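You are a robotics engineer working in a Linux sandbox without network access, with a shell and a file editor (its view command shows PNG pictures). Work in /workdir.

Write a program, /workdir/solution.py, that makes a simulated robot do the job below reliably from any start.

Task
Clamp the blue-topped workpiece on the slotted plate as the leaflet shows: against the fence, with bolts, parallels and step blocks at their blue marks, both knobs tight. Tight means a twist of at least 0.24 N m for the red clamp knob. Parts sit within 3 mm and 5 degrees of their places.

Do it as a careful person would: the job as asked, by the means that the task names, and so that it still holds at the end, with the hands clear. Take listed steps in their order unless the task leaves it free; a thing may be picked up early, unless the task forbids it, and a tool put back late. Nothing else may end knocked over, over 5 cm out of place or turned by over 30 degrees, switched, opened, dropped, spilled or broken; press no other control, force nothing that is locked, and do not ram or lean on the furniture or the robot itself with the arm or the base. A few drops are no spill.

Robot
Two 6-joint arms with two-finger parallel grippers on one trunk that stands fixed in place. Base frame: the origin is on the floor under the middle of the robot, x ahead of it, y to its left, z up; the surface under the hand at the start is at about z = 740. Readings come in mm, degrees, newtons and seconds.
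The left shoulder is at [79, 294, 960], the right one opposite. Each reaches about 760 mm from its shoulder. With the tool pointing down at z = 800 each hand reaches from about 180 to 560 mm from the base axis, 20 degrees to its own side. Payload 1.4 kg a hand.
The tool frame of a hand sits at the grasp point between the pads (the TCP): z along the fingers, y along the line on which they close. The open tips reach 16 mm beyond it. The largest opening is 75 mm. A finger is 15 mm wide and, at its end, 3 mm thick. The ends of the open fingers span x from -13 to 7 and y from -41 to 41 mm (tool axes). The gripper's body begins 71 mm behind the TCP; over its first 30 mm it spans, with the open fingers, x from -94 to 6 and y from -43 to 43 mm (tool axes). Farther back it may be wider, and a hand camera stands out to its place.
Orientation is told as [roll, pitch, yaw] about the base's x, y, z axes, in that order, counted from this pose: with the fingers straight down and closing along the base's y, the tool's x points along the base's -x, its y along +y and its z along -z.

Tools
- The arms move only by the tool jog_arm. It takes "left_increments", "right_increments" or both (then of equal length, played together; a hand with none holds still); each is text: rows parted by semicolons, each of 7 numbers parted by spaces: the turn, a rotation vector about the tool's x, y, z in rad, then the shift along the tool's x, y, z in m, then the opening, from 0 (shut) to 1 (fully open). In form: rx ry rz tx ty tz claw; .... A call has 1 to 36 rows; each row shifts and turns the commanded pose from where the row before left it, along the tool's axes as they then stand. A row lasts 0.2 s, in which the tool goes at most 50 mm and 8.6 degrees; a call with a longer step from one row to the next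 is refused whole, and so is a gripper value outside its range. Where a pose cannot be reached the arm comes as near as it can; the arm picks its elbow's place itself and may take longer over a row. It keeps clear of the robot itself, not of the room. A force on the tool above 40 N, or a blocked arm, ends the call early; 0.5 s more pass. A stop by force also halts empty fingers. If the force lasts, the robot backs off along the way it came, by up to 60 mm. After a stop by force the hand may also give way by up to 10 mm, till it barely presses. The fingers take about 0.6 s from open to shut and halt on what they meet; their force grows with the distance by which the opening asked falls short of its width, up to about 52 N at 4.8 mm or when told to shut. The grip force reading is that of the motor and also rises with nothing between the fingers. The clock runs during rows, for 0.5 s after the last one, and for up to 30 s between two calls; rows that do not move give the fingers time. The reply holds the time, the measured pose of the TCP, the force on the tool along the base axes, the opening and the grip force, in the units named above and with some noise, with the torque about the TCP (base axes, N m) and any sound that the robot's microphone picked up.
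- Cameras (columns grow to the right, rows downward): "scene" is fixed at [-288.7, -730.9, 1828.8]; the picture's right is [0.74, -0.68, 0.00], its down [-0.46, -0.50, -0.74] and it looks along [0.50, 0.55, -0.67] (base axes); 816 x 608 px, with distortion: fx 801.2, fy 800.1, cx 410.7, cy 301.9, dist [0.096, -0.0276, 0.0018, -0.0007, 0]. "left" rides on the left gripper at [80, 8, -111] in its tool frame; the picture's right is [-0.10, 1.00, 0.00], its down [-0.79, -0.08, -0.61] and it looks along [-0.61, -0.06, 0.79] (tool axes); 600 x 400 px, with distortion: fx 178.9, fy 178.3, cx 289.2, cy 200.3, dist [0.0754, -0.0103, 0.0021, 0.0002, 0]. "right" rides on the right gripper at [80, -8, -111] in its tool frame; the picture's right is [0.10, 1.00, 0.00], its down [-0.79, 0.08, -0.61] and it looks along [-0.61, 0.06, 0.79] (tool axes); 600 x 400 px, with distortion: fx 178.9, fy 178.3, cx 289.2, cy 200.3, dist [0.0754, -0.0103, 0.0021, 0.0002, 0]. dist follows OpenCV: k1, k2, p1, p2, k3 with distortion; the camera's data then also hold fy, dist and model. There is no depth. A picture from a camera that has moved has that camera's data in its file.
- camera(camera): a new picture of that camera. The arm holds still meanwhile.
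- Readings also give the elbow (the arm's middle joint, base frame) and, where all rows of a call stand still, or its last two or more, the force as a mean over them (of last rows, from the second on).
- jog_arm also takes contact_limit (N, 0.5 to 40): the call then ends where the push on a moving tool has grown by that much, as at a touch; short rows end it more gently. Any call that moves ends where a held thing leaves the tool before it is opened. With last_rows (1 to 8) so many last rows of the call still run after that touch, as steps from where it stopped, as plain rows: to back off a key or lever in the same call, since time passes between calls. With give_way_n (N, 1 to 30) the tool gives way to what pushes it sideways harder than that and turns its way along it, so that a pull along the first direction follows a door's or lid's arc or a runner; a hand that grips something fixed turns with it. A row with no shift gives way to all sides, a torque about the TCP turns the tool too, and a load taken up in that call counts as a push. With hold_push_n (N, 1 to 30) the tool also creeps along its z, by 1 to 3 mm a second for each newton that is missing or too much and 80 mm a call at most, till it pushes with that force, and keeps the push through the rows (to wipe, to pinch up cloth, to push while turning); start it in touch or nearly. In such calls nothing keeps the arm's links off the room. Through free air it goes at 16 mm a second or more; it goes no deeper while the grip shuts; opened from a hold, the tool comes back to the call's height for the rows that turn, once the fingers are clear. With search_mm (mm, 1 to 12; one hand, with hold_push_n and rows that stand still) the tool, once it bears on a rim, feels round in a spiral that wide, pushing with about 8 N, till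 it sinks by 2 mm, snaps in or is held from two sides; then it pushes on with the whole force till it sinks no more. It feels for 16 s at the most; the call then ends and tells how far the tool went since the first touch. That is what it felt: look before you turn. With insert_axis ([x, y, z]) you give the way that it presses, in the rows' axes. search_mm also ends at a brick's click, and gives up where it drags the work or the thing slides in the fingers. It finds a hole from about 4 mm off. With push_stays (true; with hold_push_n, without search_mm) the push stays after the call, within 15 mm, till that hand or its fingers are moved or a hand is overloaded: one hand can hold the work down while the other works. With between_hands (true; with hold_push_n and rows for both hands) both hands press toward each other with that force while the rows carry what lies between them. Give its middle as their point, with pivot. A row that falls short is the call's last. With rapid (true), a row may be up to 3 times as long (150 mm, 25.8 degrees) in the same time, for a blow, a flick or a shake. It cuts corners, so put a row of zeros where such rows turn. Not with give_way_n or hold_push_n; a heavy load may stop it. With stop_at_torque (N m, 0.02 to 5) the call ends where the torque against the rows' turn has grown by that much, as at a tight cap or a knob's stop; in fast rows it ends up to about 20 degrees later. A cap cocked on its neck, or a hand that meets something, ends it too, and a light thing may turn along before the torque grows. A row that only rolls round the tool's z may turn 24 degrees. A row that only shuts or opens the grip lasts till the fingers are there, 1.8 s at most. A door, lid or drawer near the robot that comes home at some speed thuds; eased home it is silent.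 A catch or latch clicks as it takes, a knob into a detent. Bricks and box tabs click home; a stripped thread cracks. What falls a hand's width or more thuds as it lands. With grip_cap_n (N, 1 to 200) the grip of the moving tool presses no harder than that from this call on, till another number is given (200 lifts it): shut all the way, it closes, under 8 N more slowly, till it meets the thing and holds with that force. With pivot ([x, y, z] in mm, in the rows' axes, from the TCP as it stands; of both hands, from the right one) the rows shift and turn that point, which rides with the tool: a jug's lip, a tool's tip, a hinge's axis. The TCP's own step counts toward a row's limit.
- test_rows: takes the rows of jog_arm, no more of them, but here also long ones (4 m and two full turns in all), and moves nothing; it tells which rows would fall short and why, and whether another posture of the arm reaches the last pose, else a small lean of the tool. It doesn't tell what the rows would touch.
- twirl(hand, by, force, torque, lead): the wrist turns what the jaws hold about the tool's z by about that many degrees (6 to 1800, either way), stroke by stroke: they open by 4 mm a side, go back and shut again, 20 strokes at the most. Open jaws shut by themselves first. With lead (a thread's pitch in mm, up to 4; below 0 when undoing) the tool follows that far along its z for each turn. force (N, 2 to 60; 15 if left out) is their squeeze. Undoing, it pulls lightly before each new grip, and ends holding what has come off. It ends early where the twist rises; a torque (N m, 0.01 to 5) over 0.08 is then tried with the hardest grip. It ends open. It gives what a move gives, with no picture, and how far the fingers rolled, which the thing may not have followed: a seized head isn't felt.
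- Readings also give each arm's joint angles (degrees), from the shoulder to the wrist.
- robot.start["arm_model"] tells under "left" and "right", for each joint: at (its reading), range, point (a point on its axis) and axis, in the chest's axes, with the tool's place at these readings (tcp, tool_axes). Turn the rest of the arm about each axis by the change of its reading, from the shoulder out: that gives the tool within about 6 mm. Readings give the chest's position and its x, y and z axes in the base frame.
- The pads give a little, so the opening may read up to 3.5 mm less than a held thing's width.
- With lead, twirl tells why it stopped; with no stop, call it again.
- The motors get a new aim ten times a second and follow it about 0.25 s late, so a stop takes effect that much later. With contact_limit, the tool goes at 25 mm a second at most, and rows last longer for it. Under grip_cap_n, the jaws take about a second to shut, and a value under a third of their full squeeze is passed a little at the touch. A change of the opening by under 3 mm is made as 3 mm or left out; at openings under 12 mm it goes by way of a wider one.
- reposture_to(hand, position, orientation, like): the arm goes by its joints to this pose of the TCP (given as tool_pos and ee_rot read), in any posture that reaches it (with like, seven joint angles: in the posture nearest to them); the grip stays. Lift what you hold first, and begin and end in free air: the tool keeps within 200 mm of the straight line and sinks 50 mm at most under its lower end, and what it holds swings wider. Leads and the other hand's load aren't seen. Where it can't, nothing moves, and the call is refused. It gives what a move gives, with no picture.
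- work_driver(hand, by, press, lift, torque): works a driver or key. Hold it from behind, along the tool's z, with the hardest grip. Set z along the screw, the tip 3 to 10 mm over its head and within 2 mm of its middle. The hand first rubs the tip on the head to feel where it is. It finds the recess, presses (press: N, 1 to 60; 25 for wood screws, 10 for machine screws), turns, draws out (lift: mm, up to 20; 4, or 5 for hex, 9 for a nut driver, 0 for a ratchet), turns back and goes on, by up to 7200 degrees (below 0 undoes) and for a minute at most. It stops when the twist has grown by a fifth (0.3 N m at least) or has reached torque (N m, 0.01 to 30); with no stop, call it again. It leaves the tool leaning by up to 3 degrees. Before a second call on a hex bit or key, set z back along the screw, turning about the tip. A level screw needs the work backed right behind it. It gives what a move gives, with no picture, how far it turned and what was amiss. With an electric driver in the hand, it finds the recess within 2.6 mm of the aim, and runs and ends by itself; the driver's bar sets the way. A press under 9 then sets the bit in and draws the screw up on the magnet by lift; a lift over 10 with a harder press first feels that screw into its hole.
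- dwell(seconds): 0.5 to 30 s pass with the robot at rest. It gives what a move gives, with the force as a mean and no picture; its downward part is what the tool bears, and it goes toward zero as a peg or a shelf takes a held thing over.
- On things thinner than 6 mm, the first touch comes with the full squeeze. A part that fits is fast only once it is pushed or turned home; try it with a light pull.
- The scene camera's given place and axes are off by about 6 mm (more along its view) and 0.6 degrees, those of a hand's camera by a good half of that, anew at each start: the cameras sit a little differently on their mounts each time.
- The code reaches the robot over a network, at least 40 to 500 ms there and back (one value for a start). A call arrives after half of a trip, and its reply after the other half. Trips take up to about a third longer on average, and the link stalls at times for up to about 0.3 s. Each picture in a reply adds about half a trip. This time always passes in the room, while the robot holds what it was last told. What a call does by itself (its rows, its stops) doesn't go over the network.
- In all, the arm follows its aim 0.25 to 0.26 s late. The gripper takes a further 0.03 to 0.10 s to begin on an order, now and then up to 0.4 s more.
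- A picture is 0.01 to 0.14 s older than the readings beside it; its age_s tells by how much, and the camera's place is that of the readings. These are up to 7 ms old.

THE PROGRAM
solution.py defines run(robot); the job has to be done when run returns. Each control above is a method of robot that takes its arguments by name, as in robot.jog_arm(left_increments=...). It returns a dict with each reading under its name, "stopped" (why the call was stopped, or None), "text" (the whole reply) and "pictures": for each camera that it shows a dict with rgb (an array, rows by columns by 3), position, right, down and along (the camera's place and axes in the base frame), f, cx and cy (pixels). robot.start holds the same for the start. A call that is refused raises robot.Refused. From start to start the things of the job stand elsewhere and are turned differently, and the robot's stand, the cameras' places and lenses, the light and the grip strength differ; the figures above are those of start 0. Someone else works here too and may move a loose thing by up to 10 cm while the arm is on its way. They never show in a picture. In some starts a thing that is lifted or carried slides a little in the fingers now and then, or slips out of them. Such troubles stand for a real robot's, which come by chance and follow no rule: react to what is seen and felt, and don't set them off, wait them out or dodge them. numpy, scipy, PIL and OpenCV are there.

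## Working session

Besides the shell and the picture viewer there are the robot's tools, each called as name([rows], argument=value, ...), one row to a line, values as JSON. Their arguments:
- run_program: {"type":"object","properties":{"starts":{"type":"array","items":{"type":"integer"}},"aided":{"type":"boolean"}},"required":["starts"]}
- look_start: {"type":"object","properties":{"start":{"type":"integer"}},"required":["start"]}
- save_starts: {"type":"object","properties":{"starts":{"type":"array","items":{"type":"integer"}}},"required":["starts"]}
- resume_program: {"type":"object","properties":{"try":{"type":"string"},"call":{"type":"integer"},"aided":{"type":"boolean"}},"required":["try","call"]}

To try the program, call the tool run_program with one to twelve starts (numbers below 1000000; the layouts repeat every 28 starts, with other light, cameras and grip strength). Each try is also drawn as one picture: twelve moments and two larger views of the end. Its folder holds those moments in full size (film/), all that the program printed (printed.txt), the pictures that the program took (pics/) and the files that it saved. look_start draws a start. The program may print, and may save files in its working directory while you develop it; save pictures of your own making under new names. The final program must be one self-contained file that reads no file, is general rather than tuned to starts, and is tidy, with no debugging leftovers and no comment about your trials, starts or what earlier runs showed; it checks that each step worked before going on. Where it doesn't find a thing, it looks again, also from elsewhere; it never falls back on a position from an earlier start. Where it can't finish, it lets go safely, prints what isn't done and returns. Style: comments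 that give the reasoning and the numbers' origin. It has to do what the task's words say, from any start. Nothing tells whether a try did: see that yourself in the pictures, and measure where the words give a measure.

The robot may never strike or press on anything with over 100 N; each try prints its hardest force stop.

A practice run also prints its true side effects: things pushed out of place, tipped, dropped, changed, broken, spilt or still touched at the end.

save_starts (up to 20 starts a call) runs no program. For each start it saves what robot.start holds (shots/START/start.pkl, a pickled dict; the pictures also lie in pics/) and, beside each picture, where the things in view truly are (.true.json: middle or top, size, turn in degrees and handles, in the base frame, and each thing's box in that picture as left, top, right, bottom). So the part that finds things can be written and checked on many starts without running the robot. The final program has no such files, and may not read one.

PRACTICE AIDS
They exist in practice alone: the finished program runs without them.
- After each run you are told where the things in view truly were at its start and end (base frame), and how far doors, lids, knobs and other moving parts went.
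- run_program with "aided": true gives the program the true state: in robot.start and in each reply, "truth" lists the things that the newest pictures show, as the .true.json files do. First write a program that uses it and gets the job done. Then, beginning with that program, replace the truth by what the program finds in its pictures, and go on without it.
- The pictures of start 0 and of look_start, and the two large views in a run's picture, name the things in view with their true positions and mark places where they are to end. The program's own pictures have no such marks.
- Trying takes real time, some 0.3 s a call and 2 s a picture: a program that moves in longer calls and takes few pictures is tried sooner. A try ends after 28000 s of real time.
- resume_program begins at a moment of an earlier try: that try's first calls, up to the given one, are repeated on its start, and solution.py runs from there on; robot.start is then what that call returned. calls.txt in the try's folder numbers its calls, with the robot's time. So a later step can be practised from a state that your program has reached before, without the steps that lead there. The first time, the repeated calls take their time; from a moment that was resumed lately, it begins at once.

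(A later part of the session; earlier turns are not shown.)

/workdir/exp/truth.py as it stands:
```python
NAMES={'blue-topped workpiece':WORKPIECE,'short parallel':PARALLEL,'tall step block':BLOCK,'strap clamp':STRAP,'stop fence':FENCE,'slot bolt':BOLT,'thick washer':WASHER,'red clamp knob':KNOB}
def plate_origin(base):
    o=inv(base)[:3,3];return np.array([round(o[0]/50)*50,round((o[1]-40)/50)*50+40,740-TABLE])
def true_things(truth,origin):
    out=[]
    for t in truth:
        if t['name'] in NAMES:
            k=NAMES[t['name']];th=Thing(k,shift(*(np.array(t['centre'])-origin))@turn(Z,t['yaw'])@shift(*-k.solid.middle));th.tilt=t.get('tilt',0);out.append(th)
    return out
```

```bash
cd /workdir && ls && wc -l src/*.py && ls runs | tail -5 && cat build.py
```

```text
build.py
cal1.py
cal2.py
cal3.py
dbg.txt
dev.py
drift.py
drift2.py
ds.py
ed.py
exp
fin.py
fing1.py
geo.py
holds.py
kin.py
lib0.py
mis.sh
mont.py
pics
plot.py
ql.py
rect.py
resume.py
runs
shots
sl.sh
solution.py
src
start0
sv.py
t_a.py
t_alias.py
t_asg.py
t_asg2.py
t_beam.py
t_bolt.py
t_close.py
t_crowd.py
t_edge.py
t_edge2.py
t_ent.py
t_faces.py
t_far.py
t_far2.py
t_far3.py
t_far4.py
t_final.py
t_find.py
t_fing.py
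t_fing2.py
t_fric.py
t_front.py
t_inplace.py
t_insp.py
t_knob.py
t_load.py
t_loose.py
t_moved.py
t_one.py
t_org.py
t_ph.py
t_plan.py
t_rests.py
t_rev.py
t_shows.py
t_shows2.py
t_skew.py
t_slide.py
t_slips.py
t_state.py
tab.py
td.py
tmp
tv.py
vis0.py
   134 src/10_geometry.py
   126 src/20_solids.py
   103 src/30_models.py
   275 src/35_parts.py
   168 src/40_vision.py
   299 src/45_finder.py
   336 src/50_arm.py
   121 src/60_bench.py
   200 src/70_rig.py
   181 src/75_scout.py
   197 src/80_planner.py
   303 src/85_handler.py
   102 src/87_winder.py
   273 src/90_job.py
  2818 total
053_start375
053_start377
053_start378
053_start379
053_start383
import sys,glob
src=''.join(open(f).read() for f in sorted(glob.glob('/workdir/src/*.py')))
for f in sys.argv[1:]: src+='\n\n'+open(f).read()
compile(src,'solution.py','exec')
open('/workdir/solution.py','w').write(src)
```

```bash
cd /workdir && cat src/90_job.py
```

```text
# ---------------------------------------------------------------- the job

def lengthwise(x, y, z, end=1):
    """A pose on the plate with the part's x along the slots, pointing to the plate's `end`."""
    return shift(x, y, z) @ turn(Z, 90 * end)


def nearest(poses, pose):
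    return poses[norm(untwist(inv(pose) @ poses), axis=1).argmin()]


class Undone(Exception):
    """A part that was in its place has been moved, so an earlier step is due again."""


class Job:
    """The leaflet's steps. Heights follow from the parts' sizes, places from the blue marks."""

    # For each attempt at a step, in mm; the task allows 3, and measuring errs by up to 0.5.
    SLACKS = (1.8, 1.8, 2.0, 2.0, 2.2, 2.2, 2.4, 2.4, 2.6, 2.6)
    # A washer will follow its bolt. A block is aimed 0.7 mm outward, to leave its strap room.
    EXTRA_SLACK = {WASHER: 1.5, BLOCK: -0.4}
    HELD_DOWN_BY = {PARALLEL: WORKPIECE, WORKPIECE: STRAP, BLOCK: STRAP}  # till then they lie loose
    # The workpiece with the fence behind it, as one thing to be pinched.
    PAIR = Kind("workpiece", WORKPIECE.solid, None, None, turns(1), [],
                [Pinch(shift(y=-7), 64, (-9, 9, 2, 12))])

    def __init__(self, robot):
        self.rig = Rig(robot)
        self.bench, self.scout = self.rig.bench, Scout(self.rig)
        self.handler = Handler(self.rig, self.scout)
        self.placed = {}  # (kind, end of the plate) -> thing

    def fetch(self, thing, pose, **wishes):
        """Take a thing up for a pose; returns the arm and the pose's equal that suits the grasp."""
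        kind = thing.kind
        move = self.handler.fetch(thing, lambda: Stop(self.rig, kind, pose @ kind.symmetry,
                                                      self.bench.relief([thing]), **wishes))
        return move.arm, move.end

    def take_in_place(self, thing, goal, **wishes):
        """Grip a part that has only to be shifted; returns the same as `fetch`."""
        kind = thing.kind
        stop = Stop(self.rig, kind, thing.pose @ kind.symmetry, self.bench.relief([thing]),
                    [shift(*kind.middle(goal) - thing.middle)], **wishes)
        move = Move(stop, stop).feasible()
        self.handler.grasp(thing, move)
        return move.arm, nearest(goal @ kind.symmetry, move.start)

    def stand(self, thing, goal):
        """Stand a part on the plate or on the parallels, coming down well clear of the fence."""
        if thing.nearly_placed():
            arm, pose = self.take_in_place(thing, goal, tilt=30)
        else:
            arm, pose = self.fetch(thing, goal, tilt=30)
            self.handler.carry(arm, shift(-4) @ pose)
            arm.line(shift(-4, 0, 9) @ pose @ inv(arm.hold), 5)
        self.handler.put(arm, pose)
        self.handler.release(arm, pose)

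    def enter_slot(self, thing, goal):
        """Stand a bolt in the end pocket and work its head under the slot's lips."""
        handler, way = self.handler, -LAND_END - 11 - goal[Y, 3]
        arm, pose = self.fetch(thing, goal, tilt=30, closing=Y,
                               moves=[shift(y=y) for y in np.linspace(way - 5, 0, 5)[:-1]])
        mouth = shift(y=way) @ pose
        handler.carry(arm, shift(y=-5) @ mouth)
        handler.push(arm, shift(0, -5, 6) @ mouth)
        # The head has only 0.6 mm of play to each side, but pressed against the land's end it
        # snaps in as it is drawn past. It trails the soft arm by some 5 mm.
        for aside in (8, -11, 13, -13):
            handler.touch_down(arm, shift(y=-1.8) @ mouth, 0.5)
            sweep = ((0, 7), (-aside, 7), (aside, 7), (-aside / 2, 7), (0, 10), (0, 15))
            tools = np.array([shift(x, y, -0.7) @ mouth @ inv(arm.hold) for x, y in sweep])
            arm.follow(arm.joints(tools), 2, free=False)
            if (arm.tool @ arm.hold - mouth)[Y, 3] > 4.5:
                return arm, pose
            handler.push(arm, shift(y=-9) @ mouth)
        raise arm.fail("a bolt would not enter the slot")

    def slide_in(self, thing, goal):
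        """Bring a bolt to its mark. Gripped, it would tilt the soft wrist and wedge in the slot,
        so one open finger, leaning back, pushes it along with its very tip."""
        handler = self.handler
        if in_slot(BOLT, thing.pose):
            self.scout.review([thing], 4)
            arm, pose = self.take_in_place(thing, goal, closing=Y)
        else:
            arm, pose = self.enter_slot(thing, goal)
        tool = pose @ inv(arm.hold)
        tool = raised(tool, 3 - (tool[Z] @ HAND_OUTLINE[:2].T).min())
        way = (arm.tool - tool)[Y, 3]
        ahead = -np.sign(way) * 6  # at this opening the bolt trails the hand's middle by 6 mm
        arm.grip(20)
        arm.load, thing.pose = None, shift(y=way) @ pose
        leaning = about(goal[:3, 3] * [1, 1, 0], turn(X, 0.8 * ahead)) @ tool
        for y in np.linspace(way, ahead, int(abs(way) / 15) + 2):
            arm.line(shift(y=y) @ leaning, 5)
            lag = arm.miss(shift(y=y) @ leaning, handler.PAD_MIDDLE)[Y]
            thing.pose = shift(y=y - lag - ahead) @ pose
            if abs(lag) > 10:
                raise Mishap("a bolt sticks in the slot")
        arm.line(tool, 4)
        self.rig.snap(arm)
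        arm.settle(tool, [1.5, 0.5, 2, 1, 1.5, 2], handler.PAD_MIDDLE)
        for opening in (6, 20):  # closing centres it
            arm.grip(opening)
        handler.lift(arm)
        thing.pose = pose
        handler.track(thing, arm, 1.5, 0.15)

    def plug_in(self, thing, goal):
        """Set the fence's pins into their holes."""
        arm, pose = self.fetch(thing, goal, tilt=30)
        self.handler.insert(arm, raised(pose, 10), 10)
        self.handler.lower(arm, pose)
        self.handler.release(arm, pose)

    def seat(self, thing, goal):
        """Stand the workpiece just short of the fence, then pinch the two together."""
        handler = self.handler
        self.stand(thing, shift(-1.8) @ goal)
        thing.pose = nearest(thing.pose @ WORKPIECE.symmetry, goal)
        stop = Stop(self.rig, self.PAIR, goal[None], self.bench.relief([thing]))
        move = Move(stop, stop).feasible()
        handler.straddle(thing, move)
        handler.close(thing, move)
        thing.pose = shift(y=thing.pose[Y, 3]) @ goal
        move.arm.grip(MAX_OPENING)
        handler.lift(move.arm)
        handler.track(thing, move.arm, 1.5, 0.15)

    def bolt_tip(self, goal):
        bolt = self.placed[BOLT, np.sign(goal[Y, 3])]
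        self.scout.review([bolt])
        return apply(bolt.pose, np.array([[0, 0, 78]]))[0]

    def lay_strap(self, thing, goal):
        """Lower a strap over its bolt, well clear of the block's top step, then back onto the
        step below."""
        handler, tip, end = self.handler, self.bolt_tip(goal), np.sign(goal[Y, 3])
        self.check_loose_parts()
        # Its heel keeps 2 mm off the top step, which begins 13.5 mm beyond the block's middle.
        excess = end * (goal[Y, 3] - self.placed[BLOCK, end].middle[Y]) + 35 + 2 - 13.5
        goal = shift(y=-end * np.clip(excess, 0, 1)) @ goal
        if thing.nearly_placed():
            arm, pose = self.take_in_place(thing, goal, tilt=25)
        else:
            arm, pose = self.fetch(thing, goal, tilt=25)
            inward = shift(tip[X], -3 * end) @ pose
            handler.insert(arm, raised(inward, tip[Z] - goal[Z, 3]), 12)
            handler.lower(arm, raised(inward, 7))
        handler.put(arm, shift(tip[X] / 2) @ pose)
        handler.release(arm, pose)

    def lay_washer(self, thing, goal):
        """Lower a washer over its bolt and let it drop the last bit, for the fingers' sake."""
        handler, tip = self.handler, self.bolt_tip(goal)
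        arm, pose = self.fetch(thing, shift(*tip[:2], goal[Z, 3] + 4), tilt=25)
        handler.insert(arm, raised(pose, tip[Z] - goal[Z, 3] - 4), 11)
        handler.release(arm, raised(pose, -4))

    def screw_on(self, knob, goal):
        """Set a knob on its bolt, down which it slides by 8 mm to the thread, and wind it tight."""
        handler = self.handler
        if knob.near_goal() and knob.pose[Z, Z] > 0.9:
            self.scout.review([knob], height=1.5)
        else:
            arm, pose = self.fetch(knob, shift(*self.bolt_tip(goal)), tilt=20)
            handler.insert(arm, pose, 8)
            handler.let_go(arm, raised(pose, -8))
            handler.track(knob, arm, 0.8, 0.5)
        # If it has been tightened off its mark, two turns back set the bolt free again.
        Winder(handler, knob, goal).tighten(back=720 * (knob.pose[Z, 3] < goal[Z, 3] + 1))

    def steps(self):
        for end in (1, -1):
            yield BOLT, end, lengthwise(0, end * BOLT_Y, SLOT_FLOOR), self.slide_in
        yield FENCE, 0, lengthwise(FENCE_X, 0, -10), self.plug_in
        for end in (-1, 1):
            yield PARALLEL, end, lengthwise(-12.2, end * PARALLEL_Y, 0), self.stand
        # The strap that is tightened first draws the workpiece 0.7 mm its way.
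        yield WORKPIECE, 0, lengthwise(0, 0.7, 16), self.seat
        for end in (-1, 1):
            yield BLOCK, end, lengthwise(0, end * 78.2, 0, end), self.stand
        for end in (-1, 1):
            yield STRAP, end, lengthwise(0, end * 55, 36, end), self.lay_strap
        for end in (-1, 1):
            yield WASHER, end, shift(*self.placed[BOLT, end].pose[:2, 3], 46), self.lay_washer
        for end in (-1, 1):
            yield KNOB, end, shift(0, end * BOLT_Y, 50), self.screw_on

    def check_loose_parts(self, closely=False):
        """Strike off the placed parts that lay loose and have been moved; Undone if there are any."""
        before = len(self.placed)
        for key, thing in list(self.placed.items()):
            covers = [t for t in self.bench.things if t.kind is self.HELD_DOWN_BY.get(thing.kind)]
            if covers and not any(t.near_goal() and norm(t.middle - thing.middle) < 70 for t in covers):
                if not self.scout.still_there(thing, closely):
                    print(f"Mishap: a {thing.kind.name} is no longer in its place.")
                    del self.placed[key]
        if len(self.placed) < before:
            raise Undone

    def take_stock(self, thing, slack):
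        """After a mishap: empty the hands and see what has become of the parts. Returns whether
        the thing has come to rest in its place anyway."""
        self.handler.recover()
        self.scout.locate(thing)
        self.check_loose_parts(closely=True)
        # The workpiece and the knobs take more than placing.
        return thing.kind not in (WORKPIECE, KNOB) and thing.near_goal() and thing.error() < slack

    def do(self, kind, end, goal, skill):
        """Carry out one step, and again after a mishap, each time with a little more slack."""
        free = [t for t in self.bench.things if t.kind is kind and t not in self.placed.values()]
        thing = min(free, key=lambda t: np.inf if t.pose is None else norm(t.middle - goal[:3, 3]))
        upset, thing.goal = thing.goal is not None, goal
        for slack in np.add(self.SLACKS, self.EXTRA_SLACK.get(kind, 0)):
            try:
                if not (upset and self.take_stock(thing, slack)):
                    skill(thing, goal)
                shows = kind is KNOB or self.scout.review([thing])
                self.check_loose_parts()
                if not shows:
                    raise Mishap(f"a {kind.name} does not show in its place")
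                if thing.error() > slack:
                    raise Mishap(f"a {kind.name} is {thing.error():.1f} mm off its place")
                self.placed[kind, end] = thing
                return
            except Mishap as mishap:
                print(f"Mishap: {mishap}.")
                upset = True
        raise Mishap(f"a {kind.name} could not be put in its place")

    def build(self):
        """Always do the first step that is not done; of 14, a few may come round again."""
        for _ in range(24):
            due = next((step for step in self.steps() if step[:2] not in self.placed), None)
            if due is None:
                return
            with contextlib.suppress(Undone):
                self.do(*due)

    def inspect(self):
        """Measure the clamp once more, since tightening may have shifted something. Bolts and
        washers are hidden by now; they are where their knobs are."""
        for side in (-1, 1):
            parts = [thing for (kind, end), thing in self.placed.items()
                     if end * side >= 0 and kind in (WORKPIECE, BLOCK, STRAP, KNOB)]
            self.scout.review(parts)
            for thing in parts:
                if thing.error() > 3:
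                    raise Mishap(f"a {thing.kind.name} is {thing.error():.1f} mm off its place")

    def run(self):
        faults = []
        try:
            self.scout.survey()
            self.build()
            self.inspect()
        except Exception as trouble:  # whatever ends the job, the hands must still let go
            faults.append(str(trouble))
        self.handler.withdraw()
        faults += [f"{thing.kind.name} not placed" for thing in self.bench.things
                   if thing not in self.placed.values()]
        print(f"Not done: {'; '.join(faults)}." if faults else "The workpiece is clamped.")


def run(robot):
    Job(robot).run()
```

```bash
cd /workdir && cat src/85_handler.py
```

```text
# ---------------------------------------------------------------- handling parts

def in_slot(kind, pose):
    """Whether a bolt's head is under the lips of the middle slot."""
    return (kind is BOLT and pose is not None and pose[Z, Z] > 0.95
            and (abs(pose[:3, 3] - [0, 0, SLOT_FLOOR]) < [8, LAND_END + 10, 6]).all())


class Handler:
    """Takes parts up and sets them down, and checks each move in the hand's camera."""

    PAD_MIDDLE = np.array([0, 0, 8.0])
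    HELD = 0.2  # the share of its outline that a held part shows at least
    # Where a part catches on a rim, it is tried at these offsets (mm) along and across the
    # camera's line of sight; along it, the picture tells least.
    OFFSETS = [(0, 0), (0, 0), (1, 0), (-1, 0), (0, 0.8), (0, -0.8), (2, 0), (-2, 0)]

    def __init__(self, rig, scout):
        self.rig, self.scout, self.bench = rig, scout, rig.bench

    def track(self, thing, arm, sideways=2.0, height=0.3):
        """Renew a thing's pose from where the hand is; Mishap if it has gone."""
        view, kind = self.rig.snap(arm), thing.kind
        # With the plate out of sight, the calibration errs by some 0.5 % of the distance from it.
        drift = 0 if view.locked else norm(thing.middle[:2]) / 200
        doubt = flat_doubt(thing.pose, np.hypot(sideways, drift), 2, np.hypot(height, drift))
        sighting = Sighting([view], kind, thing.pose, doubt, self.bench.solids([thing]))
        if sighting.fit.count < 15:
            return  # it is out of sight, so the fingers will have to tell
        # A part scores 0.6 even in a poor picture, and bare table next to nothing.
        if sighting.contrast + sighting.fit.support < max(0.55 - 0.1 * len(thing.not_at), 0.3):
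            thing.not_at.append(thing.pose)
            # At first it has most likely been moved; after that, the view may be to blame.
            raise (arm.fail if thing.not_at[1:] else Mishap)(f"a {kind.name} is not where it was expected")
        thing.pose = thing.last_known = sighting.pose

    def fit_load(self, arm, view, slide, sideways):
        """Fit the load in a picture. Its weight may have drawn it down by about `slide`."""
        down = np.r_[-arm.tool[Z, :3] * [1, 0, 1], 0, 0, 0]
        spread = np.c_[np.diag([sideways, 0.4, 0.5, 1, 1 + slide / 4, 1.5]), slide * down]
        pad = shift(*self.PAD_MIDDLE)
        basis = jacobian(lambda x: pad @ twist(spread @ x) @ inv(pad) @ arm.hold, np.zeros(7))
        return Fit([view], arm.load.kind.solid, arm.tool @ arm.hold, basis, self.bench.solids())

    def see_load(self, arm, fresh=False):
        """Check how the load sits in the fingers; returns whether it has slid.

        One picture tells little about depth, so a hold that still fits is left as it is.
        """
        view, kind = self.rig.snap(arm), arm.load.kind
        fit, loose = self.fit_load(arm, view, 0, 0.7), self.fit_load(arm, view, 3, 2 if fresh else 0.7)
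        if loose.support * loose.count > 1.12 * fit.support * fit.count + 4:
            fit = loose
        if fit.support < self.HELD:
            raise Mishap(f"a {kind.name} does not sit in the fingers as it should")
        gap = untwist(inv(arm.tool @ arm.hold) @ fit.pose)
        slid = gap @ fit.information @ gap > 25
        if fresh or slid:
            arm.hold = inv(arm.tool) @ fit.pose
        return slid

    def feel_load(self, arm, pose, doubt):
        """The load bears on what would carry it at `pose`. With its height known to within
        `doubt`, one picture tells its place, and so the hold, much better."""
        kind, view = arm.load.kind, self.rig.snap(arm)
        guess = arm.tool @ arm.hold
        error = kind.solid.lowest(pose) - kind.solid.lowest(guess)
        error -= np.clip(error, -doubt, doubt)
        # The error lies mostly along the line of sight, unless that is nearly level.
        sight = unit(kind.middle(guess) - view.eye)
        guess = shift(*error * sight[:2] * sight[Z] / max(sight[Z] ** 2, 0.25), error) @ guess
        fit = Fit([view], kind.solid, guess, flat_doubt(guess, 1.5, 1, 0.15, 0.4), self.bench.solids())
        if fit.support > self.HELD:
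            arm.hold = inv(arm.tool) @ fit.pose

    def headroom(self, arm, tool, relief):
        """How far the hand and its load must rise from `tool` to clear all that lies round."""
        heights = np.arange(20, 90, 5)
        tools = raised(tool, heights)
        clear = self.rig.room(arm, relief, tools, 8) >= 12
        reach = np.isfinite(comfort(arm.joints(tools), 2))
        return heights[reach & clear].min(initial=heights[reach].max(initial=35))

    def opening_for(self, thing, tool, width):
        """The opening that leaves the fingers most room, inside and outside."""
        skin = apply(inv(tool) @ thing.pose, thing.kind.skin)
        width = 2 * abs(skin[on_finger(skin, 1), Y]).max(initial=width / 2)
        openings = np.minimum(width + np.array([6, 8, 10, 13, 16]), MAX_OPENING)
        outside = self.bench.relief([thing]).hand_room(np.repeat(tool[None], 5, 0), openings, 0.3)
        return openings[np.minimum(outside + 1, (openings - width) / 2).argmax()]

    def straddle(self, thing, move):
        """Bring the open fingers down on both sides of a thing; returns the tool's aim."""
        arm, kind = move.arm, thing.kind
        grasp = inv(thing.pose) @ move.start @ inv(move.hold)  # the tool's pose in the part's frame
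        tool = thing.pose @ grasp
        arm.grip(self.opening_for(thing, tool, move.width))
        height = self.headroom(arm, tool, self.bench.relief(floor=CRUISE))
        self.rig.travel(arm, arm.joints(raised(tool, height)))
        self.track(thing, arm)
        # The last look is taken with the fingertips just above the part.
        tip = apply(tool, np.array([[0, 0, FINGER_TIP]]))[0, Z]
        above = np.clip(apply(thing.pose, kind.solid.corners)[:, Z].max() + 6 - tip, 10, height)
        arm.line(raised(thing.pose @ grasp, above), 8)
        self.track(thing, arm)
        tool = thing.pose @ grasp
        sideways = np.clip((arm.opening - move.width) / 6, 0.7, 1.3)
        arm.settle(raised(tool, above), [sideways, sideways, 3, 1.5, 1.5, 1.5], self.PAD_MIDDLE)
        arm.line(raised(tool, 1), 5, free=False)
        slack = np.array([1.2, 1.2, 0.7, 1.5, 1.5, 1.5]) + stretch(arm.q) * np.array([0.6, 0.6, 1.5, 0, 0, 0])
        arm.settle(tool, slack, self.PAD_MIDDLE)
        if (short := -arm.miss(tool, self.PAD_MIDDLE)[Z]) > 2:
            arm.sink(self.PAD_MIDDLE, short - 2, 2)
        if arm.miss(tool, self.PAD_MIDDLE)[Z] < -2.5:
            raise arm.fail(f"the fingers did not get down round a {kind.name}")
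        return tool

    def close(self, thing, move):
        move.arm.grip(0)
        if not -4.5 < move.arm.opening - move.width < 2.5:
            raise move.arm.fail(f"the fingers missed a {thing.kind.name}")

    def grasp(self, thing, move):
        arm, tool = move.arm, self.straddle(thing, move)
        # Closing squares the part to the pads and centres it; along them it stays where it was.
        slip = untwist(inv(arm.tool) @ tool) * [1, 0, 1, 0, 1, 0]
        self.close(thing, move)
        arm.load, arm.hold, arm.width = thing, twist(slip) @ move.hold, move.width
        thing.pose = None

    def lift(self, arm):
        """Go up until the hand and its load are clear: straight, if the arm can."""
        height = self.headroom(arm, arm.tool, self.bench.relief(floor=CRUISE))
        if joint_room(arm.joints(raised(arm.tool, np.linspace(0, height, 6)))).min() > 0.5:
            arm.line(raised(arm.tool, height), 7, free=False)
        else:
            arm.sink(self.PAD_MIDDLE, -height, 0)

    def carry(self, arm, pose):
        """Bring the load to a clear height over a pose."""
        for _ in range(3):
            tool = pose @ inv(arm.hold)
            if np.isinf(comfort(arm.joints(tool), 2)):
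                raise Mishap(f"the {arm.name} arm cannot bring a {arm.load.kind.name} there")
            self.rig.travel(arm, arm.joints(raised(tool, self.headroom(arm, tool, self.bench.relief()))))
            if not self.see_load(arm):
                break
        if self.bench.relief().hand_room((pose @ inv(arm.hold))[None], arm.opening + 6, -0.5) < 0:
            raise Mishap(f"a {arm.load.kind.name} has slid too far in the fingers")

    def height(self, arm, pose):
        """How far the load is above a pose."""
        return (arm.tool @ arm.hold - pose)[Z, 3]

    def approach(self, arm, pose, least, most, slack=0.4, lean=1.0):
        """Line the load up above a pose, then let it sink to between `least` and `most` below it.

        A plain move ends up to 3 mm off, so it aims higher than the trims, which must not let
        the load touch either.
        """
        arm.line(arm.up_the_arc(pose @ inv(arm.hold), arm.hold[:3, 3], 6), 6)
        if (height := self.height(arm, pose)) < 2.5:
            arm.sink(arm.hold[:3, 3], height - 2.5, -2)
        for leeway in (1, 1.4, 1.8):
            self.see_load(arm)
            point, tool = arm.hold[:3, 3], pose @ inv(arm.hold)
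            hover, sideways = arm.up_the_arc(tool, point, 4.3), leeway * slack
            if arm.settle(hover, [sideways, sideways, 2.2, lean, lean, leeway], point, on_arc=True):
                break
        arm.sink(point, self.height(arm, pose) + least, most - least)

    def push(self, arm, pose):
        """Press the load straight towards a pose; returns by how much it stays short.

        The arm is so soft that 10 mm make only 2 N sideways and 5 N downward.
        """
        tool = pose @ inv(arm.hold)
        arm.line(tool, 3, free=False)
        return arm.miss(tool, arm.hold[:3, 3])[:3]

    def insert(self, arm, mouth, depth):
        """Lower the load by `depth` into its hole or onto its bolt, which it meets at `mouth`."""
        self.carry(arm, mouth)
        sight = unit(arm.tool @ arm.model.mount()[:, 2] * [1, 1, 0, 0])[:3]
        for offset in np.array(self.OFFSETS) @ [sight, np.cross([0, 0, 1], sight)]:
            pose = shift(*offset) @ mouth
            self.approach(arm, pose, 1.5, 3.5)
            # Sinking on aslant would jam it; now that it is guided, a straight push will do.
            self.push(arm, raised(pose, -8))
            if self.height(arm, pose) < -2:
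                self.push(arm, raised(pose, -depth - 4))
                if self.height(arm, pose) < -0.6 * depth:
                    return
            self.feel_load(arm, mouth, 1)
        raise arm.fail(f"a {arm.load.kind.name} would not go in")

    def lower(self, arm, pose):
        """Press the load lightly down to a pose, and check that it has got there."""
        for press in (3, 7):
            self.push(arm, raised(pose, -press))
            if self.height(arm, pose) < 3:
                return
        raise arm.fail(f"a {arm.load.kind.name} does not go all the way down")

    def touch_down(self, arm, pose, slack):
        """Stand the load, which is above it, on a flat support; returns how far off it lands."""
        self.approach(arm, pose, -1, 4, slack, 1.8)
        if self.height(arm, pose) > 4.5:  # all it might meet is 9 mm high or more
            raise arm.fail(f"a {arm.load.kind.name} met something before it was down")
        self.feel_load(arm, pose, 0)
        return norm((arm.tool @ arm.hold - pose)[:2, 3])

    def put(self, arm, pose):
        """Stand the load at a pose, lifting it again as long as it lands too far off."""
        for allowed in (0.9, 1.1, 1.3, 1.5):
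            if self.touch_down(arm, pose, 0.5) < allowed:
                return

    def let_go(self, arm, pose):
        """Let go of the load, which then rests at about `pose`, and lift the hand off it."""
        arm.relax()
        thing = arm.load
        thing.pose = arm.tool @ arm.hold
        arm.grip(self.opening_for(thing, arm.tool, arm.width))
        arm.load = None
        thing.pose = thing.last_known = shift(*(thing.pose - pose)[:2, 3]) @ pose
        self.lift(arm)

    def release(self, arm, pose):
        """Let go of the load and see where it has come to rest."""
        thing = arm.load
        self.let_go(arm, pose)
        self.track(thing, arm, 1.5, 0.15)

    def fetch(self, thing, target):
        """Take a thing in a grasp that suits the stop that `target()` makes; returns the move."""
        for _ in range(6):
            self.scout.locate(thing)
            stop = target()
            move = plan(self.rig, thing, stop)
            self.grasp(thing, move)
            self.lift(move.arm)
            self.see_load(move.arm, fresh=True)
            if move.target is stop:
                return move
            self.carry(move.arm, move.end)
            self.touch_down(move.arm, move.end, 1.5)
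            level = thing.kind.levelled(move.end)[0]
            self.release(move.arm, raised(level, TABLE - thing.kind.solid.lowest(level)))
        raise Mishap(f"a {thing.kind.name} could not be brought into a fit grasp")

    def set_aside(self, arm):
        """Put the load down on a free spot of the table, however it sits in the fingers."""
        thing, relief = arm.load, self.bench.relief()
        self.lift(arm)
        spots = table_spots(self.rig, thing.kind, arm.tool[:3, 3])
        poses = np.array([shift(*spot) @ turn(Z, heading) @ rest @ same for spot in spots
                          for heading in range(0, 360, 30) for rest in thing.kind.rests
                          for same in thing.kind.symmetry])
        tools = poses @ inv(arm.hold)
        cost = comfort(arm.joints(tools)) + 6 * tools[:, Z, Z] - poses[:, Z, Z]
        best = np.argsort(cost)[:min(60, np.isfinite(cost).sum())]
        if not len(best):
            raise Mishap(f"there is nowhere to put a {thing.kind.name} down")
        # If it has slid up between the fingers, it must be let go just above the table.
        gaps = np.arange(0, 40, 2)
        room = np.array([relief.hand_room(raised(tools[best], gap), arm.opening + 6) for gap in gaps])
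        lowest = np.where(room.max(0) > 1, gaps[(room > 1).argmax(0)], 99)
        choice = (cost[best] + lowest).argmin()
        tool = raised(tools[best[choice]], lowest[choice])
        self.rig.travel(arm, arm.joints(raised(tool, self.headroom(arm, tool, relief))))
        self.rig.snap(arm)
        arm.line(raised(tool, -1), 5, free=False)
        self.let_go(arm, poses[best[choice]])

    def recover(self):
        """After a mishap: empty the hands safely and take them clear."""
        for arm in self.rig.arms:
            if arm.load:
                arm.grip(0)
                pose = arm.tool @ arm.hold
                if arm.opening < 2.5:
                    arm.load.pose = arm.load.last_known = pose  # the search begins where it fell
                    arm.load = None
                elif in_slot(arm.load.kind, pose):
                    self.let_go(arm, pose)
                else:
                    self.set_aside(arm)
            elif arm.claw == 0:
                arm.grip(arm.opening + 10)
            if abs(arm.q - PARKED).max() > 10:
                self.lift(arm)

    def withdraw(self):
        """End with empty hands, well clear of the work."""
        for _ in range(3):
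            with contextlib.suppress(Mishap):
                self.recover()
                for arm in self.rig.arms:
                    self.rig.travel(arm, PARKED)
                return
```

```bash
cd /workdir && export OMP_NUM_THREADS=1 && cat fin.py | head -50; python fin.py $(ls runs | grep -E "^05[23]_") 2>&1 | tail -60
```

```text
# fin.py run... : true offsets (mm) of each built-in part from its place over time (from the logged truth)
from dev import *
exec(open('exp/truth.py').read())
PL=[('bolt',0,43),('bolt',0,-43),('fence',32,0),('parallel',-12.5,-20),('parallel',-12.5,20),('workpiece',0,0),('step block',0,-77.5),('step block',0,77.5),('strap',0,-55),('strap',0,55)]
for run in sys.argv[1:]:
    L=pickle.load(open(f'runs/{run}/log.pkl','rb'));out=[]
    for name,x,y in PL:
        H=[]
        for s in L['snaps']:
            if not s.get('truth') or s['load']==name: continue
            for t in true_things(s['truth'],plate_origin(s['base'])):
                d=(t.middle-[x,y,0])[:2]
                if t.kind.name==name and norm(d)<9:
                    h='%d,%d'%tuple(np.round(d+1e-3)) if name not in('parallel','step block') else '%.1f,%.1f'%tuple(d)
                    if not H or H[-1][1]!=h: H.append((s['n'],h))
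        out.append(name[:5]+' '+' > '.join(h for n,h in H[-3:]))
    print(run,' | '.join(out))
052_start338 bolt 0,2 > 0,1 > 0,0 | bolt 0,1 > 0,2 > 0,1 | fence 0,0 | paral 2.5,-1.0 > 1.5,0.0 | paral 0.5,1.0 | workp -2,0 > 0,0 | step  0.0,0.5 > 1.0,0.5 > 0.0,0.5 | step  0.0,0.5 | strap 0,1 > -1,1 > 0,1 | strap 1,-1 > 0,-1
052_start339 bolt 0,-2 > 0,-1 > 0,-2 | bolt 0,0 > 0,-1 > 0,0 | fence 0,0 | paral -0.5,0.0 > -0.5,-1.0 | paral 0.5,0.0 | workp -1,0 > 0,0 > 0,-1 | step  0.0,-0.5 | step  -1.0,1.5 | strap 0,1 > 1,1 > 0,1 | strap 0,0 > -1,0 > 0,0
052_start342 bolt 0,1 > 0,0 > 0,-1 | bolt 0,0 > 0,1 > 0,0 | fence 0,0 | paral 0.5,0.0 > 0.5,-1.0 | paral 0.5,-1.0 | workp -2,0 > 0,0 > 0,-1 | step  -1.0,-0.5 | step  0.0,-0.5 | strap 1,1 > 0,1 | strap 0,-2 > -1,-2 > 0,-2
052_start345 bolt -1,2 > 0,1 > 0,0 | bolt 0,0 > -1,1 > 0,0 | fence 0,0 | paral 1.5,1.0 | paral 1.5,-1.0 | workp 0,-1 > 0,-2 | step  -1.0,0.5 | step  -1.0,0.5 | strap 2,0 > 1,0 > 0,0 | strap 1,-1 > 0,-1 > 0,-2
052_start348 bolt 1,0 > 0,0 > 0,-1 | bolt -1,0 > 0,0 > 0,1 | fence 0,0 | paral -1.5,1.0 | paral -0.5,-1.0 | workp -3,0 > 0,1 > 0,0 | step  2.0,1.5 > 0.0,-1.5 | step  0.0,-0.5 > -1.0,0.5 | strap 1,-1 > 0,-1 | strap 1,-1 > 0,-1 > 1,-1
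052_start352 bolt 0,0 > 0,1 > 0,0 | bolt 0,0 > 0,-1 > 0,0 | fence 0,0 | paral 0.5,0.0 | paral 0.5,0.0 | workp -1,-1 > 0,-1 > 0,-2 | step  0.0,-0.5 | step  7.0,-2.5 > -1.0,0.5 | strap 0,1 | strap 0,0 > -1,0 > 0,0
052_start354 bolt 0,0 > 0,1 > 0,0 | bolt 0,1 > 0,0 > 0,1 | fence 0,0 | paral 0.5,0.0 | paral -0.5,-1.0 | workp -3,1 > 0,1 | step  0.0,-0.5 | step  0.0,1.5 | strap 1,0 > 0,0 | strap 1,0 > -1,0 > 0,0
052_start355 bolt 1,-1 > 1,0 | bolt 0,1 > 0,2 > 0,0 | fence 0,0 | paral 1.5,1.0 | paral 0.5,1.0 | workp -2,-1 > 0,-1 | step  1.0,1.5 > 0.0,-0.5 | step  -2.0,-0.5 > 0.0,1.5 | strap 0,1 > 1,1 > 0,1 | strap 1,1 > 0,1
052_start356 bolt 0,2 > 0,1 > 0,0 | bolt 0,0 > 0,1 > 0,0 | fence 0,0 | paral 0.5,1.0 | paral 1.5,-1.0 | workp -1,0 > 0,0 > 0,-1 | step  0.0,-0.5 | step  0.0,-0.5 | strap -1,0 > 0,0 > -1,0 | strap -1,-1 > 0,-1 > -1,-1
052_start359 bolt 0,-1 > 0,0 > 0,1 | bolt 0,0 > 0,1 > 0,0 | fence 0,0 | paral -1.5,-2.0 > -0.5,0.0 | paral -0.5,-1.0 | workp -2,-1 > 0,-1 > 0,-2 | step  0.0,-1.5 | step  -2.0,0.5 > 0.0,1.5 | strap 1,1 > 0,1 > 0,2 | strap 1,-1 > 0,-1 > 0,0
052_start361 bolt 0,0 > 0,1 > 0,0 | bolt 0,0 > 0,1 > 0,0 | fence 0,0 | paral 0.5,2.0 > 0.5,1.0 | paral 0.5,0.0 | workp -3,0 > 0,0 | step  1.0,-0.5 > 1.0,0.5 > 1.0,-0.5 | step  1.0,0.5 | strap 2,2 > 1,2 > 0,2 | strap 1,-1 > 0,-1
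052_start362 bolt 0,-1 > 0,-2 > 0,-1 | bolt 0,2 > 0,1 > 0,2 | fence 0,0 | paral 0.5,0.0 > 0.5,-1.0 | paral 0.5,1.0 | workp -2,0 > 0,0 > 0,-1 | step  0.0,-1.5 | step  0.0,-0.5 | strap 0,1 > -1,1 > 0,1 | strap 1,-2 > -1,-2 > 0,-2
053_start364 bolt 0,1 > 0,-1 > 0,0 | bolt 0,0 > 0,1 > 0,2 | fence 0,0 | paral 0.5,1.0 > 0.5,0.0 | paral -0.5,0.0 | workp 0,1 > -1,1 > -1,0 | step  -1.0,0.5 > 1.0,-1.5 | step  0.0,1.5 | strap 0,-1 > 0,-2 > 0,-1 | strap -1,0 > -1,-1 > 0,-1
053_start365 bolt -1,0 > 0,3 > 0,1 | bolt 0,1 > 0,0 > 0,1 | fence 0,0 | paral 1.5,0.0 | paral 1.5,-1.0 | workp -2,0 > 0,0 > 0,-1 | step  0.0,1.5 > 0.0,-0.5 | step  0.0,-0.5 | strap 0,0 | strap 1,-1 > 0,-1 > -1,-2
053_start368 bolt 0,2 > 0,1 > 0,0 | bolt -1,1 > 0,3 > 0,1 | fence 0,0 | paral 2.5,-1.0 > 1.5,0.0 | paral 1.5,-1.0 > 1.5,0.0 > 1.5,-1.0 | workp -2,1 > 0,1 > 0,0 | step  -1.0,-1.5 | step  1.0,1.5 | strap 0,0 > 0,1 > 0,0 | strap -1,0 > -1,-1 > 0,-1
053_start369 bolt 0,1 > 0,0 > 0,-1 | bolt 0,0 > 0,-1 > 0,0 | fence 0,0 | paral 0.5,-1.0 > 0.5,0.0 > 0.5,-1.0 | paral 0.5,0.0 | workp -3,1 > 0,1 | step  4.0,1.5 > 0.0,-1.5 | step  -1.0,0.5 | strap 2,1 > 1,0 > 0,0 | strap 0,0 > -1,0 > 0,0
053_start371 bolt -1,0 > 0,0 > 0,1 | bolt 0,-1 > -1,0 > 0,0 | fence 0,0 | paral 0.5,0.0 > 0.5,-1.0 | paral 1.5,-1.0 | workp -1,1 > 0,1 > 0,0 | step  -4.0,-0.5 > 0.0,-0.5 | step  1.0,0.5 | strap 1,0 > 0,0 > -1,1 | strap -1,0 > 0,0 > 0,-1
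053_start372 bolt 0,0 > 0,-1 > 0,0 | bolt 0,1 > 0,0 > 0,1 | fence 0,0 | paral 0.5,1.0 > 1.5,1.0 > 1.5,0.0 | paral 1.5,0.0 | workp -2,1 > 0,1 > 0,0 | step  -3.0,-2.5 > 0.0,-0.5 > 0.0,-1.5 | step  0.0,0.5 | strap 0,2 > 0,1 | strap 0,-1 > -1,-1 > 0,-1
053_start374 bolt 0,2 > 0,1 > 0,2 | bolt 0,1 > 0,0 > 0,1 | fence 0,0 | paral 2.5,-1.0 > 1.5,-2.0 > 2.5,0.0 | paral 1.5,0.0 | workp -1,0 > 0,0 | step  -2.0,-0.5 > -1.0,-0.5 | step  0.0,1.5 | strap 1,1 > 0,1 > -1,1 | strap -1,0 > 0,0 > -1,0
053_start375 bolt 1,0 > 0,0 > 0,1 | bolt 0,0 > 0,1 > 0,2 | fence 0,0 | paral 1.5,1.0 > 1.5,0.0 | paral 1.5,0.0 > 0.5,0.0 > 1.5,0.0 | workp -2,2 > 0,3 > 0,2 | step  1.0,1.5 > -1.0,0.5 | step  0.0,0.5 | strap 0,2 > -1,2 > 0,2 | strap 0,0
053_start377 bolt 0,1 > 0,2 > 0,1 | bolt 0,-2 > 0,-1 > 0,0 | fence 0,0 | paral 1.5,0.0 | paral 1.5,0.0 | workp -2,0 > 0,0 > 0,-1 | step  0.0,-2.5 | step  0.0,0.5 | strap -1,0 > 0,0 | strap -1,0 > 0,0 > 0,-1
053_start378 bolt -1,1 > 0,1 > 0,0 | bolt 0,-1 > 0,-2 > 0,0 | fence 0,0 | paral 0.5,0.0 | paral 1.5,-1.0 | workp -2,0 > 0,0 | step  1.0,-0.5 | step  0.0,1.5 | strap 1,1 > 0,1 | strap 0,-1 > -1,0 > 0,-1
053_start379 bolt 0,1 > 0,0 > 0,1 | bolt 0,-2 > 0,-1 > 0,0 | fence 0,0 | paral -0.5,0.0 > -0.5,-1.0 | paral -2.5,0.0 > 1.5,1.0 | workp -2,1 > 0,1 > 0,0 | step  1.0,-0.5 > 0.0,-0.5 | step  0.0,0.5 | strap 1,1 > 1,2 > 0,2 | strap 0,-1 > 1,-1 > 0,-1
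053_start383 bolt 1,0 > 1,1 > 0,1 | bolt 0,0 > 0,-1 > 0,0 | fence 0,0 | paral 1.5,-1.0 | paral 0.5,0.0 | workp -1,-1 > 0,-1 | step  -1.0,-0.5 > -1.0,-1.5 | step  -3.0,0.5 > -1.0,1.5 | strap 2,-2 > 1,1 > 0,1 | strap 1,-1 > 0,-1
```

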